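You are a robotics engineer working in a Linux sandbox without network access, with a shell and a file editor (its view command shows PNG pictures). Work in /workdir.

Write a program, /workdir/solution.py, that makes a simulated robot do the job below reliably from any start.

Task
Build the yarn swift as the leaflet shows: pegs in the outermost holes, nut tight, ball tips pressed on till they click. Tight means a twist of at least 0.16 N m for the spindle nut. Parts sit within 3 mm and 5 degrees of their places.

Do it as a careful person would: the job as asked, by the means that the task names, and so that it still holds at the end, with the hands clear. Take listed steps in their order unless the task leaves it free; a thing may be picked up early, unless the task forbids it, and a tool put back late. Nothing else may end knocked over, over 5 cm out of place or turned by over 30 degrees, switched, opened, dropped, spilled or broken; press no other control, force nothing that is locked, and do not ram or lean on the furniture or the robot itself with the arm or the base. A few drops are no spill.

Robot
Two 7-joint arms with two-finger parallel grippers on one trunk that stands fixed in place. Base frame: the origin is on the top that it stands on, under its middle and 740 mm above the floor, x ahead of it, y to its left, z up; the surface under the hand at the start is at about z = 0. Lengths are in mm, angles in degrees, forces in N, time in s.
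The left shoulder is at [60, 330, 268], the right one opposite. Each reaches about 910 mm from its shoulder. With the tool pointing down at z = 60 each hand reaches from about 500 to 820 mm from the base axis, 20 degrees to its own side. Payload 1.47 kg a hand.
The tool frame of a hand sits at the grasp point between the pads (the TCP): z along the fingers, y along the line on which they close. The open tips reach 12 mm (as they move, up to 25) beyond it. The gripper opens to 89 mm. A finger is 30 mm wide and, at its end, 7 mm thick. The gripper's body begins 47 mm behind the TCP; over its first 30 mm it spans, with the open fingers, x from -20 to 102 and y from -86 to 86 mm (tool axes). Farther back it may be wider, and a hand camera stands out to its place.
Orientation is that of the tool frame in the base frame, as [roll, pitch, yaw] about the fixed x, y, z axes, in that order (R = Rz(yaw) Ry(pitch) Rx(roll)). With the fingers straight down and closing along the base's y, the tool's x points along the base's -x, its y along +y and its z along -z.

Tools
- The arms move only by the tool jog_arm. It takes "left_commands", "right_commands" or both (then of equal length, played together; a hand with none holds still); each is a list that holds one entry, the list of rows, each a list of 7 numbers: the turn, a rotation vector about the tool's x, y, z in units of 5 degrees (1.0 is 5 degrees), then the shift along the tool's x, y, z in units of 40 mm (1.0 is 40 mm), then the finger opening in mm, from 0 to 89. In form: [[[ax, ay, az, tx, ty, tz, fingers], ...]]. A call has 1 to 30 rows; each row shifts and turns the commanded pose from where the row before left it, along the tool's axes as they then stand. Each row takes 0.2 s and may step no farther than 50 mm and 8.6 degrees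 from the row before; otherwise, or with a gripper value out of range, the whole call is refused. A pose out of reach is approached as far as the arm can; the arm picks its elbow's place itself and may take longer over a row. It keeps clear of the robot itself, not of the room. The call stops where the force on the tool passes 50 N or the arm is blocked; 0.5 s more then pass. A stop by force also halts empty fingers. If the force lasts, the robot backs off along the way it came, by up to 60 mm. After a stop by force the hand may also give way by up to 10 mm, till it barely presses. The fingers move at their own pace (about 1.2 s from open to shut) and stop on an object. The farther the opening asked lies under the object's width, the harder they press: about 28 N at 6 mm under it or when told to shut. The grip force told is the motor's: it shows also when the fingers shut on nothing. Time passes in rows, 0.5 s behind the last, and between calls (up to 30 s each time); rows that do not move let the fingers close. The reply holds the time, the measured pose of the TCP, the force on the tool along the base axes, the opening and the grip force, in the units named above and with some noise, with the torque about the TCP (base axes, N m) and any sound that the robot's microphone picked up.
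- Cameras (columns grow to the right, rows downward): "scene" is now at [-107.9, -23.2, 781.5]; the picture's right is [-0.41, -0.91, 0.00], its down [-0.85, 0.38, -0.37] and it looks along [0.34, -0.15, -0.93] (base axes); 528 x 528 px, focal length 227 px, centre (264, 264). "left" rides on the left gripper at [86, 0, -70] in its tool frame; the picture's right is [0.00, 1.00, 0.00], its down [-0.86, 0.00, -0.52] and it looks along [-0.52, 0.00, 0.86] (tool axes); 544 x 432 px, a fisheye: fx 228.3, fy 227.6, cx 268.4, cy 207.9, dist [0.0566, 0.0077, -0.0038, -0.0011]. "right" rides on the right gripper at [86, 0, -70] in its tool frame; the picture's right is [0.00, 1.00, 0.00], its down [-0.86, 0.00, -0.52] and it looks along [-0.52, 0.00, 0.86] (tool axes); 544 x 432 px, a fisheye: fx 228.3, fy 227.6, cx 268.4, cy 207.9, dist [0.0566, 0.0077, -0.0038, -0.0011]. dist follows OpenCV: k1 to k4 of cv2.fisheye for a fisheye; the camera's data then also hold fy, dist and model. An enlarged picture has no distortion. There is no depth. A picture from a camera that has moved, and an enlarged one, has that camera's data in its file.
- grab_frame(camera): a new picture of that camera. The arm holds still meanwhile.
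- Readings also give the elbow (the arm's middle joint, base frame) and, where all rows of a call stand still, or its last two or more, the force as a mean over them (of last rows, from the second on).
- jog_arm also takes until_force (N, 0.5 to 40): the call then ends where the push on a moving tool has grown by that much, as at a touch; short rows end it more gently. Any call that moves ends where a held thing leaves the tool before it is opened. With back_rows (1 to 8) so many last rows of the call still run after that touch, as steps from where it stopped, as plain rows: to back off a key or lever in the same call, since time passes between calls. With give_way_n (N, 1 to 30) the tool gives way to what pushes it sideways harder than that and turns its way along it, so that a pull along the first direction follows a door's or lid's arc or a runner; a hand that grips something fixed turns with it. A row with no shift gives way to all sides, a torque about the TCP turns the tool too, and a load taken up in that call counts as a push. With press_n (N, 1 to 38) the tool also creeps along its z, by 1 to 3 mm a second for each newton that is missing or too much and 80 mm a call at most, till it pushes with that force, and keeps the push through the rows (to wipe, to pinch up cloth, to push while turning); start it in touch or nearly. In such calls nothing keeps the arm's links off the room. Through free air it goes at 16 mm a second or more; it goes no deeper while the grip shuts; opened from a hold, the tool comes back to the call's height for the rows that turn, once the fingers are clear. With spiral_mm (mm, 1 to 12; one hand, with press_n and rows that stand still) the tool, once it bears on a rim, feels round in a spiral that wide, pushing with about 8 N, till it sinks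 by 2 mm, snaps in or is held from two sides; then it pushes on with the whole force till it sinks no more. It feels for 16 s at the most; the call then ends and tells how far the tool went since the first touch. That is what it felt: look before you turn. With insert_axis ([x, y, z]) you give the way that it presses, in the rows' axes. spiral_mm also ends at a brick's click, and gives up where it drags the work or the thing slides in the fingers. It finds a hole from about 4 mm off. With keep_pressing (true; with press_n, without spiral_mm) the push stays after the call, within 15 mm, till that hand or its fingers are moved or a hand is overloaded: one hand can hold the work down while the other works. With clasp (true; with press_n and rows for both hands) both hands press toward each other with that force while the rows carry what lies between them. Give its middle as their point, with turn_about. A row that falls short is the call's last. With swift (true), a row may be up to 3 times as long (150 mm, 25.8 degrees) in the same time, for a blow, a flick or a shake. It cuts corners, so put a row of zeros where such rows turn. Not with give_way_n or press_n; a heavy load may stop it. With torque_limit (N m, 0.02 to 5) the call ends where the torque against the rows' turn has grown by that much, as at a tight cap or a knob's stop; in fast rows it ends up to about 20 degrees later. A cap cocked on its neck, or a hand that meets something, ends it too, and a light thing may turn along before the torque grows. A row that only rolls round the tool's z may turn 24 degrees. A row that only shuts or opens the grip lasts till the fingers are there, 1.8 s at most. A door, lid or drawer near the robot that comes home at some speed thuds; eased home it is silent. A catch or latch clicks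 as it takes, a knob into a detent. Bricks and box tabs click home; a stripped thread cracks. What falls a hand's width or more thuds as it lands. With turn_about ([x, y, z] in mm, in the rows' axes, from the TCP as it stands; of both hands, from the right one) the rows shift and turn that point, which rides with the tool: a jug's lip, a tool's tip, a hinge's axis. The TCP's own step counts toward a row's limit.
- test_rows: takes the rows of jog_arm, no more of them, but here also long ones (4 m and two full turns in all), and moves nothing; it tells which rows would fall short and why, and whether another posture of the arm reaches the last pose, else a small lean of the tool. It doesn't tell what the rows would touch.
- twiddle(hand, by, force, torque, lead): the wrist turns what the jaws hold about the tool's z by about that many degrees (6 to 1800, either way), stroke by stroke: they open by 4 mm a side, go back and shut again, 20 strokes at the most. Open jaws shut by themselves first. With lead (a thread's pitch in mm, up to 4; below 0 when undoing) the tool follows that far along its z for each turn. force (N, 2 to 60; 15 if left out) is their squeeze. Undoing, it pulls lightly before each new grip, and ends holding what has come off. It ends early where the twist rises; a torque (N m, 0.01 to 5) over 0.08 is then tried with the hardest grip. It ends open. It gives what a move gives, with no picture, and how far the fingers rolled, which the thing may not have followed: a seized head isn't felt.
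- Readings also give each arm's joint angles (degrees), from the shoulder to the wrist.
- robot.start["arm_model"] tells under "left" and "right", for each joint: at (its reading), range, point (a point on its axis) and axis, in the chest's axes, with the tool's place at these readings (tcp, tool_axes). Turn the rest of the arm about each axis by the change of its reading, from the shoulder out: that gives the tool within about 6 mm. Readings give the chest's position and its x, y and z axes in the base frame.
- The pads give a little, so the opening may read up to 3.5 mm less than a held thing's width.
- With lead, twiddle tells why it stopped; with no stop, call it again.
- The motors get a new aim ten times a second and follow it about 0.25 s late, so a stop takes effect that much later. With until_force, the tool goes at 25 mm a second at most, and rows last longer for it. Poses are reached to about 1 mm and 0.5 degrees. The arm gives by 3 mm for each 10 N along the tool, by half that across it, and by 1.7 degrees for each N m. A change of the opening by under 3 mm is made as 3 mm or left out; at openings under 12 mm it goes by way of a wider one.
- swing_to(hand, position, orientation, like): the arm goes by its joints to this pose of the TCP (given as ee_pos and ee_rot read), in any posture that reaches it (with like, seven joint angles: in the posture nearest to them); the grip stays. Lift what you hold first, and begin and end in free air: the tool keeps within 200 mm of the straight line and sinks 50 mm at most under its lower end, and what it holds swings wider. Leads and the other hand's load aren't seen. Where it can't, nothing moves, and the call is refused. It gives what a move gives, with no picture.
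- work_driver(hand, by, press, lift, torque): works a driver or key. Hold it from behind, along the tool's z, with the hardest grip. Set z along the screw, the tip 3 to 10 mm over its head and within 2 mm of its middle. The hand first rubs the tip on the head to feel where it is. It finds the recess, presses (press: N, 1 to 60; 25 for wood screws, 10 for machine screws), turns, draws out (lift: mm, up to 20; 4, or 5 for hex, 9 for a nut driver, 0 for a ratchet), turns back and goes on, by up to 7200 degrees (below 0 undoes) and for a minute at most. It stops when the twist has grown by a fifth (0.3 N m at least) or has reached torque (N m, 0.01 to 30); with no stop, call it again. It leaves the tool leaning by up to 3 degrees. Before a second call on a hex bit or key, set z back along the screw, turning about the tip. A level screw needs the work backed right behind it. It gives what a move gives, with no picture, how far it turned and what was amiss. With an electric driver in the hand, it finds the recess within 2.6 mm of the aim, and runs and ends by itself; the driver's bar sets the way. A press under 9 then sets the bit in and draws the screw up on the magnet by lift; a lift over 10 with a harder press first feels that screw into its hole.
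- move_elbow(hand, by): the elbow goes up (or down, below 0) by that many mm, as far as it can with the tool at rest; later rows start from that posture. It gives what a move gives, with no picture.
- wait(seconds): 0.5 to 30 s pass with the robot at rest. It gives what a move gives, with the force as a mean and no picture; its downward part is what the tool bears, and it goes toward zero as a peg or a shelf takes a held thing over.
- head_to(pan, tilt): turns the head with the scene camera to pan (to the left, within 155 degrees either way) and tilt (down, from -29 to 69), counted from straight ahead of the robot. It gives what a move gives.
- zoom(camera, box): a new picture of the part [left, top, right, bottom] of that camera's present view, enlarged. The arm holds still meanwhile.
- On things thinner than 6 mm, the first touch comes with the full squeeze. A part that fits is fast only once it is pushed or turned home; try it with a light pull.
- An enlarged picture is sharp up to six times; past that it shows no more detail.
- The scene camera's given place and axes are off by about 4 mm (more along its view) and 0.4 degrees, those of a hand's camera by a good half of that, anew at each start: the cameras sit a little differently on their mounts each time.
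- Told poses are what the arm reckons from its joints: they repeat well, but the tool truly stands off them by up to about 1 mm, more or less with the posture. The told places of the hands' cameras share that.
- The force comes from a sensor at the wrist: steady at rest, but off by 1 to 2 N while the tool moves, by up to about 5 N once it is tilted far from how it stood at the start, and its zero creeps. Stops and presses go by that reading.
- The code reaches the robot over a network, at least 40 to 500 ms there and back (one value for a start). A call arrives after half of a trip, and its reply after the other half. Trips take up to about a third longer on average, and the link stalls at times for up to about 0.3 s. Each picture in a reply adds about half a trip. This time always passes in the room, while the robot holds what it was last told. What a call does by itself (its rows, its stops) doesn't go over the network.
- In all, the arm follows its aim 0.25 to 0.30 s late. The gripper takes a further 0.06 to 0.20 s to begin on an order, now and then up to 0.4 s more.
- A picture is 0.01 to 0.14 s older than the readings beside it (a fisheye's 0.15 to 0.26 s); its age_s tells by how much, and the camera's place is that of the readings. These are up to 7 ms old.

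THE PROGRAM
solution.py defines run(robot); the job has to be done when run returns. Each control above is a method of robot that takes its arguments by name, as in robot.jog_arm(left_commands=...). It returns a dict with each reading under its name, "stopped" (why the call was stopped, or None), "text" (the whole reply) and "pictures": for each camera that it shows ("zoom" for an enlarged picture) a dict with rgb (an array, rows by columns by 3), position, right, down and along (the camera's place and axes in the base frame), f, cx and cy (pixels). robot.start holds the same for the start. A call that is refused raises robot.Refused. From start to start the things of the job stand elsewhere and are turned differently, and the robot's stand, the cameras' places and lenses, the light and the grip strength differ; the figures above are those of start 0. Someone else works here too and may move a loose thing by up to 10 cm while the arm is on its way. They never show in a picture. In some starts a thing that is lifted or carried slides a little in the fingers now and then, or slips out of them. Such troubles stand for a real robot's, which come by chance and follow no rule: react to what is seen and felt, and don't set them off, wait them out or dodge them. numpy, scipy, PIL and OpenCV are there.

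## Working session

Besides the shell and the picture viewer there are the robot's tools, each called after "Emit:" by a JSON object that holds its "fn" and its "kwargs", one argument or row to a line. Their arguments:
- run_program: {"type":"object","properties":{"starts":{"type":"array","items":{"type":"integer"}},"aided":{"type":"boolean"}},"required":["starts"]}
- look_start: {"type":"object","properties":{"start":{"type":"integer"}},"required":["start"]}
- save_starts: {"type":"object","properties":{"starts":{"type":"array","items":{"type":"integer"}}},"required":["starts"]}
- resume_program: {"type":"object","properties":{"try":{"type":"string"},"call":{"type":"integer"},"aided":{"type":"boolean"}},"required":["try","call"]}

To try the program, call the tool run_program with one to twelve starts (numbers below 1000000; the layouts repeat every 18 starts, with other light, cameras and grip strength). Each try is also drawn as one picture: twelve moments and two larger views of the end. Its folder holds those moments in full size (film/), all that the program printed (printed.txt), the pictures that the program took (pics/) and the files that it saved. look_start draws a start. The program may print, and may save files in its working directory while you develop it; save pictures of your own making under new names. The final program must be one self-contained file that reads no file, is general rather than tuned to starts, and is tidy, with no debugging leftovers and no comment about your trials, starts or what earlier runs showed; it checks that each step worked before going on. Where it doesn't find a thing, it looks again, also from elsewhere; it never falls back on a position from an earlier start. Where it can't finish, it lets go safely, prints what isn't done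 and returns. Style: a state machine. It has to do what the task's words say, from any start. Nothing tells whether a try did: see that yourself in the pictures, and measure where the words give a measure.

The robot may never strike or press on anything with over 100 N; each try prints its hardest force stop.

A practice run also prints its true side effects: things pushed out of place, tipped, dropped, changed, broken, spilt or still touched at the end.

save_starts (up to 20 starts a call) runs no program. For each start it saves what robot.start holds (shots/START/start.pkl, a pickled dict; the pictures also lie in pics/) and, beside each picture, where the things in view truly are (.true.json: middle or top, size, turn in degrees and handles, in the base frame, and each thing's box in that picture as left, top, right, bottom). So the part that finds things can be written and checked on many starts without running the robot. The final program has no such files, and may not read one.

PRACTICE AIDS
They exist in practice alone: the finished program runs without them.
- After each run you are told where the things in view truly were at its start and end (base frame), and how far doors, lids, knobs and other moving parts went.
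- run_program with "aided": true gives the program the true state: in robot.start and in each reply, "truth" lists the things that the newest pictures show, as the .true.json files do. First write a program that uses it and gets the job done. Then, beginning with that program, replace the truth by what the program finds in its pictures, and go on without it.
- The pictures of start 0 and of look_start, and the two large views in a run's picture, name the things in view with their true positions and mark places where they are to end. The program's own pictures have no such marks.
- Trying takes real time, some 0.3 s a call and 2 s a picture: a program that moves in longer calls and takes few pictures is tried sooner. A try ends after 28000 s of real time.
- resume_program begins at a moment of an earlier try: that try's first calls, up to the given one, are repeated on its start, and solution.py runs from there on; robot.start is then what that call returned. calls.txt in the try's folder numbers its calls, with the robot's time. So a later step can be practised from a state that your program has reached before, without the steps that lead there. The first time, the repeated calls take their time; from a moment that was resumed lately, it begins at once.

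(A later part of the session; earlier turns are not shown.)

```bash
cd /workdir && ls src dev tmp | head -120 && cat src/00_head.py src/10_parts.py
```

```text
dev:
base.py
build.py
cam.py
dimfit.py
ed.py
fits.py
kin.py
lg.sh
lib.py
mont.py
pushes.sh
sides.py
trailer.py

src:
00_head.py
10_parts.py
20_vision.py
30_arms.py
40_room.py
50_plan.py
60_job.py

tmp:
a.png
avg.py
b.jpg
b.png
b.py
bs.py
c.py
col.py
common.py
d1.py
d2.py
d3.py
d4.py
d5.py
det.py
dims.py
drops.py
dry.py
e.py
e_old.py
ed1.py
ed2.py
ed3.py
ed4.py
ed5.py
ed6.py
edge.py
f1.py
f2.py
f3.py
f4.py
fail_0F.png
fail_7F.png
fail_8F.png
fallen.pkl
fing
jams.py
k.py
layouts.pkl
m0.png
m1.png
m1.txt
m2.txt
mock.py
near.py
o1
o1.txt
o2
o2.txt
ortho.py
pegs.py
pegs2.py
pegs3.py
picks.py
q1.py
q2.py
q3.py
q4.py
q5.py
q6.py
q7.py
reh.py
reh2.py
sides.pkl
site.py
src_029
src_033
src_035
src_036
src_037
src_old
t1.py
t2.py
v.py
w
"""Builds the yarn swift as its leaflet shows.

Lengths are in mm, angles in degrees, forces in N. A pose is a 4 x 4 matrix. A part's own frame
lies in the middle of its underside (a peg's under its collar), z up and x along a bar.
"""
import math
from collections import namedtuple
from contextlib import suppress
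from copy import copy
from itertools import islice, product

import cv2
import numpy as np
from scipy.optimize import least_squares
from scipy.sparse.csgraph import dijkstra
from scipy.spatial.transform import Rotation as Rot


class Trouble(Exception):
    """A step did not go as it should."""


# ---------------------------------------------------------------- geometry

UP = np.array([0., 0., 1.])


def norm(v):
    return np.linalg.norm(v, axis=-1)


def dot(a, b):
    return np.sum(a * b, -1)


def unit(v):
    return v / np.maximum(norm(v), 1e-9)[..., None]


def wrap(deg, period=360.):
    return (deg + period / 2) % period - period / 2


def lattice(*ranges):
    """A row for each combination of the values."""
    return np.stack(np.meshgrid(*ranges), -1).reshape(-1, len(ranges))


def flat(deg):
    """Level unit vector(s) at a heading."""
    a = np.radians(deg)
    return np.stack([np.cos(a), np.sin(a), np.zeros_like(a)], -1)


def heading_of(v):
    return np.degrees(np.arctan2(v[..., 1], v[..., 0]))


def frame(place=(0, 0, 0), axes=np.eye(3)):
    place, axes = np.asarray(place, float), np.asarray(axes, float)
    pose = np.zeros(np.broadcast_shapes(place.shape[:-1], axes.shape[:-2]) + (4, 4))
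    pose[..., :3, :3], pose[..., :3, 3], pose[..., 3, 3] = axes, place, 1
    return pose


def upright(place, yaw=0.):
    ahead = flat(np.asarray(yaw, float))
    return frame(place, np.stack([ahead, np.cross(UP, ahead), UP + 0 * ahead], -1))


def downward(place, heading, lean=0.):
    """Tool pose: fingers down, the camera toward heading, the wrist leaning that way by lean."""
    heading, lean = np.broadcast_arrays(np.asarray(heading, float), np.radians(lean))
    ahead, c, s = flat(heading), np.cos(lean)[..., None], np.sin(lean)[..., None]
    return frame(place, np.stack([ahead * c - UP * s, flat(heading - 90), -UP * c - ahead * s], -1))


def nudge(six):
    """Pose from a shift and a rotation vector."""
    return frame(six[:3], Rot.from_rotvec(six[3:], degrees=True).as_matrix())


def shifted(pose, by):
    return frame(pose[..., :3, 3] + by, pose[..., :3, :3])


def raised(pose, by):
    return shifted(pose, UP * by)


def carry(pose, points):
    return np.asarray(points, float) @ pose[:3, :3].T + pose[:3, 3]


def place_of(pose):
    return pose[..., :3, 3]


def yaw_of(pose):
    return heading_of(pose[..., :3, 0])


def tilt_of(pose):
    return math.degrees(math.acos(np.clip(pose[2, 2], -1, 1)))


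def turn_between(a, b):
    return Rot.from_matrix(a[:3, :3].T @ b[:3, :3]).as_rotvec(degrees=True)


def between(a, b, share):
    turn = Rot.from_rotvec(turn_between(a, b) * share, degrees=True).as_matrix()
    return frame(place_of(a) + (place_of(b) - place_of(a)) * share, a[:3, :3] @ turn)


inv = np.linalg.inv


# ---------------------------------------------------------------- shapes of the parts

def ring(centre, radius):
    rim = flat(np.linspace(0, 360, int(np.clip(5 * radius, 24, 64)), endpoint=False))
    return np.asarray(centre, float) + radius * rim, np.cross(UP, rim)


def stretch(a, b, spacing=3.):
    a, b = np.asarray(a, float), np.asarray(b, float)
    count = max(2, int(norm(b - a) / spacing))
    shares = (np.arange(count)[:, None] + .5) / count
    return a + shares * (b - a), np.tile(unit(b - a), (count, 1))


class Drum(namedtuple('Drum', 'z0 r0 z1 r1 rims', defaults=('both',))):
    """A round solid about z; rims names the ends that show as edges."""

    def edges(self, eye):
        found = [ring((0, 0, z), r) for z, r, end in ((self.z0, self.r0, 'bottom'), (self.z1, self.r1, 'top'))
                 if self.rims in ('both', end)]
        grazing = (self.r0 + (self.r1 - self.r0) * (eye[2] - self.z0) / (self.z1 - self.z0)) / max(norm(eye[:2]), 1e-6)
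        if abs(grazing) < .9 and self.z1 - self.z0 > 4:
            for side in flat(heading_of(eye) + np.array([1, -1]) * math.degrees(math.acos(grazing))):
                found.append(stretch(side * self.r0 + UP * self.z0, side * self.r1 + UP * self.z1, 2.))
        return found

    def holds(self, p):
        radius = np.interp(p[..., 2], (self.z0, self.z1), (self.r0, self.r1))
        return (p[..., 2] > self.z0) & (p[..., 2] < self.z1) & (norm(p[..., :2]) < radius - .05)


class Globe(namedtuple('Globe', 'z radius')):
    """A ball, cut off at z = 0."""

    def edges(self, eye):
        view = eye - UP * self.z
        near = self.radius / norm(view)
        across = unit(np.cross(view, [.01, 1, 0]))
        axes = np.stack([across, np.cross(unit(view), across), unit(view)])
        points, tangents = ring((0, 0, self.radius * near), self.radius * math.sqrt(1 - near ** 2))
        points = points @ axes + UP * self.z
        return [(points[points[:, 2] > 0], (tangents @ axes)[points[:, 2] > 0])]

    def holds(self, p):
        return (p[..., 2] > 0) & (norm(p - UP * self.z) < self.radius - .3)


class Block(namedtuple('Block', 'x0 x1 width z0 z1')):
    """A stretch of a bar."""

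    def edges(self, eye):
        half = self.width / 2
        found = [stretch((self.x0, y, z), (self.x1, y, z)) for y in (-half, half) for z in (self.z0, self.z1)]
        return found + [stretch((x, -half, self.z1), (x, half, self.z1), 1.5) for x in (self.x0, self.x1)]

    def holds(self, p):
        return ((p[..., 0] > self.x0) & (p[..., 0] < self.x1) & (abs(p[..., 1]) < self.width / 2)
                & (p[..., 2] > self.z0) & (p[..., 2] < self.z1))


class Bore(namedtuple('Bore', 'x z radius')):
    """The mouth of a hole."""

    def edges(self, eye):
        return [ring((self.x, 0, self.z), self.radius)]

    def holds(self, p):
        return np.zeros(p.shape[:-1], bool)


class Notch(namedtuple('Notch', 'x width z')):
    """Two edges across a bar, x from its middle."""

    def edges(self, eye):
        half = self.width / 2 - 3
        return [stretch((x, -half, self.z), (x, half, self.z), 1.5) for x in (-self.x, self.x)]

    def holds(self, p):
        return np.zeros(p.shape[:-1], bool)


def bar(length, width, height, notch_up, holes=()):
    """A bar with chamfered edges; its middle hole comes last."""
    end, face, notch, mouth = length / 2, width - .4, width / 2 + .3, width / 2 + 1.8
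    holes = [Bore(side * x, height, 5.15) for x in holes for side in (-1, 1)]
    if not notch_up:
        return [Block(-end, end, face, 0, height), *holes, Bore(0, height, 5.15)]
    return [Block(-end, -mouth, face, 0, height), Block(mouth, end, face, 0, height), Notch(notch, width, height - 1.5),
            Block(-notch, notch, face, 0, height / 2), *holes, Bore(0, height / 2, 5.15)]


def bored(height, side, face, hole):
    """The top of a turned part: its chamfer and its countersunk hole."""
    return [Drum(height - 1, side, height, face, 'top'), Bore(0, height, hole + 1), Bore(0, height - 1, hole)]


SPINDLE_TOP = 115.
SPINDLE = [Drum(95, 4.09, SPINDLE_TOP - 1.5, 4.09, 'none'), Drum(SPINDLE_TOP - 1.5, 4.09, SPINDLE_TOP, 3.05, 'top')]
PEG_TOP, PEG_SHOULDER, PEG_STEM = 99.5, 89.5, 16.
STUD = [Drum(PEG_SHOULDER, 3.85, PEG_TOP - 1.6, 3.85, 'none'), Drum(PEG_TOP - 1.6, 3.85, PEG_TOP, 2.85, 'top')]
PEG_HOLES = (120., 160., 200.)
PEG_RADIUS = PEG_HOLES[-1]
RACK_PLACES = (-84., -28., 28., 84.)

# The room that a thing takes: length, width, lowest and highest z. A round thing has no length.
Kind = namedtuple('Kind', 'patch length width bottom top solids')
KINDS = {
    'base': Kind('foot', 300, 40, 0, 22, [*bar(300, 40, 22, True)[:-1], Drum(22, 4.09, 95, 4.09, 'none'), *SPINDLE]),
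    'foot': Kind('foot', 300, 40, 0, 22, bar(300, 40, 22, False)),
    'lower arm': Kind('arm', 440, 34, 0, 18, bar(440, 34, 18, True, PEG_HOLES)),
    'upper arm': Kind('arm', 440, 34, 0, 18, bar(440, 34, 18, False, PEG_HOLES)),
    'spacer': Kind('spacer', 0, 45, 0, 40, [Drum(0, 22, 12, 22, 'bottom'), Drum(12, 22, 39, 17.1, 'none'),
                                            Bore(0, 0, 5.5), *bored(39.6, 17.1, 16.2, 4.5)]),
    'washer': Kind('washer', 0, 32, 0, 8, [Drum(0, 16, 6.6, 16, 'bottom'), *bored(7.6, 16, 15.55, 4.45)]),
    'nut': Kind('nut', 0, 29, 0, 14, [Drum(0, 9, 4, 9), Drum(4, 14.7, 13, 14.7, 'bottom'),
                                      Bore(0, 0, 5.3), *bored(14, 14.7, 14.2, 4.3)]),
    'ball': Kind('ball', 0, 28, 0, 24, [Globe(10, 13.6), Drum(0, 9.8, 4, 12.2, 'bottom'),
                                        Bore(0, 0, 5.2), Bore(0, 1, 4.1)]),
    'peg': Kind('peg', 0, 14, -PEG_STEM, PEG_TOP, [Drum(-PEG_STEM, 4.8, 0, 4.8, 'none'), Drum(0, 14, 3.5, 14),
                                                   Drum(6, 6.85, PEG_SHOULDER, 6.85, 'top'), *STUD]),
    'rack': Kind('rack', 232, 50, 0, 22, None),
    'leaflet': Kind('leaflet', 430, 10, 0, 263, None),
}
KIT = ('lower arm', 'upper arm', 'base', 'foot', 'leaflet', 'rack', 'spacer', 'nut',
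       *['washer'] * 2, *['ball'] * 4, *['peg'] * 4)
# Bars that look alike from afar; the first has its notch up.
TWINS = {'arm': ('lower arm', 'upper arm'), 'foot': ('base', 'foot')}
# The tilts at which a part can come to rest on the table.
RESTS = {'base': (0, 90), 'spacer': (0, 100, 180), 'nut': (0, 90, 180), 'ball': (0, 112, 145, 180), 'peg': (94.5,)}


def resting(name, tilt):
    """The pose of a part that rests on the table with its middle over the origin and its top tilted toward x."""
    kind = KINDS[name]
    if not tilt:
        return np.eye(4)
    pose = nudge([0, 0, 0, 0, tilt, 0]) @ upright(-UP * (kind.bottom + kind.top) / 2, 90 * bool(kind.length))
    eye = carry(inv(pose), (0, 999, 0))
    points = np.vstack([edge for solid in kind.solids for edge, _ in solid.edges(eye)])
    return raised(pose, -carry(pose, points)[:, 2].min())


class Part:
    """A thing of the kit. pose is None while it is missing; misses are the places where it was sought in vain."""

    def __init__(self, name, pose=None):
        self.name, self.pose, self.fitted, self.misses = name, pose, False, []

    @property
    def kind(self):
        return KINDS[self.name]

    @property
    def fallen(self):
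        return self.pose is not None and tilt_of(self.pose) > 45

    @property
    def rest(self):
        """The part's pose in a level frame under its middle."""
        return resting(self.name, tilt_of(self.pose) * self.fallen)

    @property
    def ground(self):
        """That level frame, on the table."""
        level = self.pose @ inv(self.rest)
        return upright(place_of(level) * [1, 1, 0], yaw_of(level))

    def lose(self):
        if self.pose is not None:
            self.misses.append(self.pose)
        self.pose, self.fitted = None, False

    def find(self, ground):
        """Notes where the part was sighted. The rack's ends look alike, so it has turned as little as it can."""
        if self.name == 'rack' and self.misses:
            before = yaw_of(self.misses[-1])
            ground = upright(place_of(ground), before + wrap(yaw_of(ground) - before, 180))
        self.pose = ground @ resting(self.name, RESTS.get(self.name, (0,))[0])
```

```bash
cd /workdir && cat src/20_vision.py
```

```text
# ---------------------------------------------------------------- pictures

# Colours as log(R/G), log(G/B) and log(G) against the table's: (middle, spread).
COLOURS = {
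    'table': ((0, 0, -.1), (.09, .09, .7)),
    'white': ((.17, .2, .7), (.08, .09, .3)),
    'paper': ((.2, .27, .45), (.08, .1, .35)),
    'pine': ((.32, .48, .5), (.09, .14, .3)),
    'walnut': ((.42, .32, -.3), (.12, .11, .45)),
    'oak': ((.4, .52, -.15), (.1, .13, .4)),
    'cherry': ((.68, .52, -.4), (.13, .18, .5)),
    'red': ((1.08, .24, -.7), (.22, .14, .6)),
    'brass': ((.45, 1.15, -.1), (.17, .35, .6)),
}
TO_TONES = np.array([[1, 0, 0], [-1, 1, 1], [0, -1, 0]], np.float32)


def sample(image, pixels):
    """The image at pixel places of any shape; NaN outside of it."""
    spots = pixels.reshape(-1, pixels.shape[-2], 2).astype(np.float32)
    found = cv2.remap(image, spots, None, cv2.INTER_LINEAR, borderValue=(np.nan,) * 4)
    return found.reshape(pixels.shape[:-1] + image.shape[2:])


class Picture:
    """A pinhole picture, its camera's told pose and the correction of that pose."""

    def __init__(self, data, mount=np.eye(4), gripper=None):
        self.gripper = gripper
        axes = np.stack([data['right'], data['down'], data['along']], 1)
        self.told = frame(data['position'], Rot.from_matrix(axes).as_matrix())
        self.pose = self.told @ mount
        self.focal, self.centre = data['f'], np.array([data['cx'], data['cy']]) - .5
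        self.rgb = np.asarray(data['rgb'], np.float32)

    def project(self, points):
        local = (points - place_of(self.pose)) @ self.pose[:3, :3]
        return self.focal * local[..., :2] / np.maximum(local[..., 2:], 1e-3) + self.centre

    def scale(self, point):
        """Pixels per mm at a point."""
        return self.focal / ((point - place_of(self.pose)) @ self.pose[:3, 2])

    def hides(self, points):
        """Which points lie behind the fingers or the body of the camera's own gripper."""
        if self.gripper is None:
            return np.zeros(len(points), bool)
        tool, opening, reach = self.gripper
        points, eye = carry(inv(tool), points), carry(inv(tool), place_of(self.pose))
        x, y, z = np.moveaxis(eye + (points - eye)[:, None] * np.linspace(.3, 1, 60)[:, None], -1, 0)
        out = abs(y) - opening / 2
        finger = (abs(x) < 16) & (z < reach + 1) & (out > -.5) & (out < np.interp(z, (-30, -5, reach), (45, 14, 9)))
        return np.any(finger | (x < 21) & (z < -45), 1)

    def tones(self, blur):
        return np.log(cv2.GaussianBlur(self.rgb, (0, 0), blur) + 6) @ TO_TONES

    def table_tone(self):
        """The tone of the blue table top, which serves as the white balance."""
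        tones = self.tones(2)[::4, ::4].reshape(-1, 3)
        warmth = tones[:, 0] + tones[:, 1]
        return np.median(tones[warmth < np.percentile(warmth, 8) + .13], 0)

    def slopes(self, blur):
        """Structure tensor (xx, xy, yy) of the colour, with light and shade counting less."""
        image = np.log(cv2.GaussianBlur(self.rgb, (0, 0), blur) + 20) @ TO_TONES
        image *= np.float32([1, 1, .4]) * blur
        dy, dx = np.gradient(image, axis=(0, 1))
        return np.stack([(dx * dx).sum(2), (dx * dy).sum(2), (dy * dy).sum(2)], 2)


def likeness(tones, *colours):
    """How much each tone looks like one of the colours, from 0 to 1."""
    miss = np.min([np.sum(((tones - COLOURS[c][0]) / COLOURS[c][1]) ** 2, -1) for c in colours], 0)
    return np.nan_to_num(1 / (1 + (miss / 5) ** 3)).astype(np.float32)


# ---------------------------------------------------------------- finding things from afar

# Seen from above at a height: a rectangle, or a disc (no width), of some colours on the table.
# A sighting's score is told as a share of the least that counts as clear.
Patch = namedtuple('Patch', 'colours height length width least')
PATCHES = {
    'foot': Patch(('walnut',), 18, 300, 40, .66),
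    'arm': Patch(('pine',), 15, 440, 34, .6),
    'rack': Patch(('oak', 'cherry'), 20, 232, 50, .5),
    'leaflet': Patch(('paper',), 0, 420, 10, .6),
    'spacer': Patch(('cherry',), 20, 40, 0, .6),
    'washer': Patch(('white',), 6, 32, 0, .75),
    'nut': Patch(('brass',), 8, 26, 0, .55),
    'ball': Patch(('red',), 12, 26, 0, .4),
    'peg': Patch(('cherry',), 9, 108, 14, .6),
    'tipped base': Patch(('walnut',), 30, 300, 24, .66),
}
CELL, DIM = 2.5, .7
Sighting = namedtuple('Sighting', 'score pose')


def patch_points(kind):
    """Sample points inside a thing's patch and around it."""
    length, width = PATCHES[kind].length, PATCHES[kind].width
    if not width:
        rim = flat(np.arange(0, 360, 22.5))[:, :2]
        return (np.vstack([rim * length * .27, rim * length * .38]),
                np.vstack([rim * (length * .62 + 4), rim * (length * .62 + 8)]))
    along = np.linspace(4 - length / 2, length / 2 - 4, 16)
    ends = [(s * (length / 2 + gap), 0) for s in (1, -1) for gap in (6, 9, 12, 16)]
    if kind == 'leaflet':
        return np.array([(x, 5) for x in along]), np.array([(x, -9) for x in along] + ends)
    inside = [(x, s * (width / 2 - 5)) for x in along for s in (1, -1)]
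    return np.array(inside), np.array([(x, s * (width / 2 + 9)) for x in along for s in (1, -1)] + ends)


def sight(picture, kind):
    """The likely places of a kind of thing in a picture from high up."""
    colours, height, length, width, least = PATCHES[kind]
    eye = place_of(picture.pose)
    corner = np.array([-300., eye[1] - 700])
    cells = np.stack(np.meshgrid(np.arange(450), np.arange(560), indexing='ij'), -1)
    ground = np.dstack([corner + CELL * cells, np.full(cells.shape[:2], height)])
    tones = sample(picture.tones(.8), picture.project(ground)) - picture.table_tone()
    own = likeness(tones, *colours)
    around = likeness(tones, 'table', *(('cherry',) if kind == 'rack' else ()))
    inside, outside = patch_points(kind)

    def rate(spots, yaws):
        turns = upright((0, 0, 0), yaws)[:, :2, :2] / CELL
        means = [np.nan_to_num(sample(image, (spots[:, None] + points @ turns.transpose(0, 2, 1))[..., ::-1])).mean(1)
                 for image, points in ((own, inside), (around, outside))]
        return means[0] * means[1]

    step, span = 2 if width else 1, int(((width or length) * 1.2 + 24) / CELL)
    likely = (cv2.blur(own, (5, 5)) > .25) & (cv2.blur(around, (span, span)) > .1)
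    seeds = np.argwhere(likely[::step, ::step])[:30000] * step
    if not len(seeds):
        return []
    yaws = [0] if not width else np.arange(-140, -39, 3) if kind == 'leaflet' else np.arange(0, 180, 3)
    scores = np.array([rate(seeds, np.full(len(seeds), yaw)) for yaw in yaws])
    best, found = scores.max(0), []
    fine = lattice(*[np.linspace(-3, 3, 13)] * 2, np.linspace(-3, 3, 13) if width else [0])
    while len(found) < 30 and best.max() > .15:
        i = best.argmax()
        trials = fine + [*seeds[i], yaws[scores[:, i].argmax()]]
        rates = rate(trials[:, :2], trials[:, 2])
        x, y, yaw = trials[rates >= rates.max() * .97].mean(0)
        pose = upright([*(corner + CELL * np.array([x, y])), 0], yaw)
        found.append(Sighting(float(rates.max()) / least, pose))
        local = abs((seeds - [x, y]) * CELL @ pose[:2, :2])
        best[(local[:, 0] < length * .7) & (local[:, 1] < (width or length) * .7)] = 0
    return [s for s in found if s.score > DIM]


def table_sides(pictures):
    """The y of the table's right and left edge, as far as the pictures show it."""
    ys = np.arange(-1300., 1300, 10)
    ground = np.stack(np.meshgrid(np.arange(0., 700, 10), ys, [0.]), -1)[:, :, 0]
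    blue = np.max([likeness(sample(p.tones(.8), p.project(ground)) - p.table_tone(), 'table') for p in pictures], 0)
    rows = ys[np.sum(blue > .6, 1) >= 8]
    if not len(rows):
        raise Trouble('the table is not in view')
    return rows.min(), rows.max()


# ---------------------------------------------------------------- measuring from near by

def outline(solids, pose, eye):
    """Points on the edges that an eye sees of a body, and their directions, in its own frame."""
    eye = carry(inv(pose), eye)
    points, tangents = (np.vstack(v) for v in zip(*(e for s in solids for e in s.edges(eye))))
    rays = points[:, None] + unit(eye - points)[:, None] * np.geomspace(1.2, 110, 22)[:, None]
    seen = ~np.any([s.holds(rays).any(1) for s in solids], 0)
    return points[seen], tangents[seen]


def edge_strength(slopes, pixels, normals):
    xx, xy, yy = np.moveaxis(sample(slopes, pixels), -1, 0)
    u, v = normals[..., 0], normals[..., 1]
    across = np.maximum(xx * u * u + 2 * xy * u * v + yy * v * v, 0)
    return np.sqrt(across) - np.sqrt(np.maximum(xx + yy - across, 0))


class Trace:
    """A body's outline in one picture, and the picture's edges next to it."""
    MARGIN = 6

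    def __init__(self, picture, solids, pose):
        self.picture = picture
        points, tangents = outline(solids, pose, place_of(picture.pose))
        pixels = picture.project(carry(pose, points))
        inside = np.all((pixels > self.MARGIN) & (pixels < len(picture.rgb) - self.MARGIN), 1)
        inside &= ~picture.hides(carry(pose, points))
        self.points, self.pixels = points[inside], pixels[inside]
        ahead = picture.project(carry(pose, self.points + .1 * tangents[inside])) - self.pixels
        self.normals = unit(ahead[:, ::-1] * [1, -1])
        self.scale = picture.scale(carry(pose, self.points))

    def snap(self, slopes, span):
        """Takes for each point the strongest edge within span mm across the outline."""
        offsets = np.linspace(-span, span, 33)
        steps = self.normals[:, None] * (self.scale[:, None] * offsets)[..., None]
        strength = np.nan_to_num(edge_strength(slopes, self.pixels[:, None] + steps, self.normals[:, None]))
        peaks = np.zeros_like(strength)
        middle = strength[:, 1:-1]
        peaks[:, 1:-1] = middle * ((middle >= strength[:, 2:]) & (middle >= strength[:, :-2]))
        rows, best = np.arange(len(peaks)), (peaks * (1 - .6 * (offsets / span) ** 2)).argmax(1)
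        self.edges = self.pixels + steps[rows, best]
        self.weights = np.clip(peaks[rows, best] / .02 - .2, 0, 1)

    def misses(self, pose):
        pixels = self.picture.project(carry(pose, self.points))
        return np.sum((pixels - self.edges) * self.normals, 1) / self.scale


Fit = namedtuple('Fit', 'pose support traces')


def fit(pictures, solids, guess, spread, search, about=np.eye(4)):
    """Lays a body's outline on the edges in the pictures.

    spread tells how far the pose may be off, as shift and turn of a frame about that rides on the body.
    The shifts up to search (by axis) are tried out first. support is the share of the outline found.
    """
    spread, six = np.array(spread, float), np.zeros(6)
    free = spread > 0
    traces = [Trace(p, solids, guess) for p in pictures]
    if min(len(t.points) for t in traces) < 12:
        return Fit(guess, 0., traces)
    step = max(.5, max(search) / 20)
    grid = lattice(*[np.arange(-(s // step), s // step + 1) * step for s in search])
    score = 0
    for t in traces:
        few = slice(None, None, 1 + len(t.points) // 250)
        pixels = t.picture.project(carry(guess, t.points[few] + grid[:, None] @ about[:3, :3].T))
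        blur = max(1.2, .8 * step * np.median(t.scale))
        strength = np.nan_to_num(edge_strength(t.picture.slopes(blur), pixels, t.normals[few]))
        score = score + (strength / (abs(strength) + .04)).mean(1)
    six[:3] = grid[np.argmax(score)]
    slopes = [p.slopes(1.5) for p in pictures]

    def pose_at(values):
        six[free] = values
        return guess @ about @ nudge(six) @ inv(about)

    def residuals(values):
        pose = pose_at(values)
        return np.concatenate([t.weights * t.misses(pose) for t in traces] + [.25 * values / spread[free]])

    pose = guess @ about @ nudge(six) @ inv(about)
    for span in (2.5, 1.6, 1., .7):
        traces = [Trace(p, solids, pose) for p in pictures]
        if min(len(t.points) for t in traces) < 12:
            return Fit(guess, 0., traces)
        for t, s in zip(traces, slopes):
            t.snap(s, span)
        pose = pose_at(least_squares(residuals, six[free], loss='cauchy', f_scale=span / 4, max_nfev=12).x)
    support = min(np.mean(t.weights * (abs(t.misses(pose)) < .5)) for t in traces)
    return Fit(pose, float(support), traces)


def shows(picture, solids, pose):
    """The share of a body's outline that the picture shows at a pose."""
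    trace = Trace(picture, solids, pose)
    if len(trace.points) < 12:
        return 0.
    trace.snap(picture.slopes(1.5), 1.5)
    return float(np.mean(trace.weights * (abs(trace.misses(pose)) < 1.2)))


def best_turn(picture, solids, pose, span):
    """The pose, turned about its z by up to span, at which a body's outline lies best on the picture's edges."""
    slopes, poses = picture.slopes(3), pose @ upright((0, 0, 0), np.arange(-span, span + .1, .75))

    def score(trial):
        trace = Trace(picture, solids, trial)
        if len(trace.points) < 12:
            return -1
        strength = np.nan_to_num(edge_strength(slopes, trace.pixels[None], trace.normals))
        return np.mean(strength / (abs(strength) + .04))

    return max(poses, key=score)


def fit_rest(picture, part):
    """The fit of that way to rest on the table which explains most of a part's edges."""
    ground, fits = part.ground, []
    for tilt in RESTS[part.name]:
        rest, turned = resting(part.name, tilt), bool(tilt % 180)
        spread = (8, 8, 0, 0, 0, 8 * bool(turned or part.kind.length))
        for yaw in range(0, 360, 360 if not turned else 90 if part.name in ('base', 'peg') else 15):
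            guess = ground @ upright((0, 0, 0), yaw) @ rest
            fits.append(fit([picture], part.kind.solids, guess, spread, (15, 15, 0), inv(rest)))
    return max(fits, key=lambda f: len(f.traces[0].points) * (f.support - .5) + 4 * f.pose[2, 2] - 99 * (not f.support))


def fit_mount(pictures, solids, guess):
    """Corrects a camera's place on its hand from pictures of one body: the correction and the body's pose."""
    spread = np.array([2.5] * 3 + [.25] * 3 + [30, 30, .3, 5])
    values = np.zeros(10)

    def pose_at(v):
        for picture in pictures:
            picture.pose = picture.told @ nudge(v[:6])
        return guess @ upright(v[6:9], v[9])

    def residuals(v):
        pose = pose_at(v)
        return np.concatenate([t.weights * t.misses(pose) for t in traces] + [.5 * v / spread])

    for search in (10, 2):
        pose = pose_at(values)
        fits = [fit([p], solids, pose, (5, 5, 1.5, 0, 0, 2), (search, search, 0)) for p in pictures]
        traces = [f.traces[0] for f in fits if f.support > .35]
        if len(traces) < 3:
            raise Trouble('the spindle is not seen well enough to check the camera')
        values = least_squares(residuals, values, loss='soft_l1', f_scale=.25, max_nfev=30).x
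    return nudge(values[:6]), pose_at(values)
```

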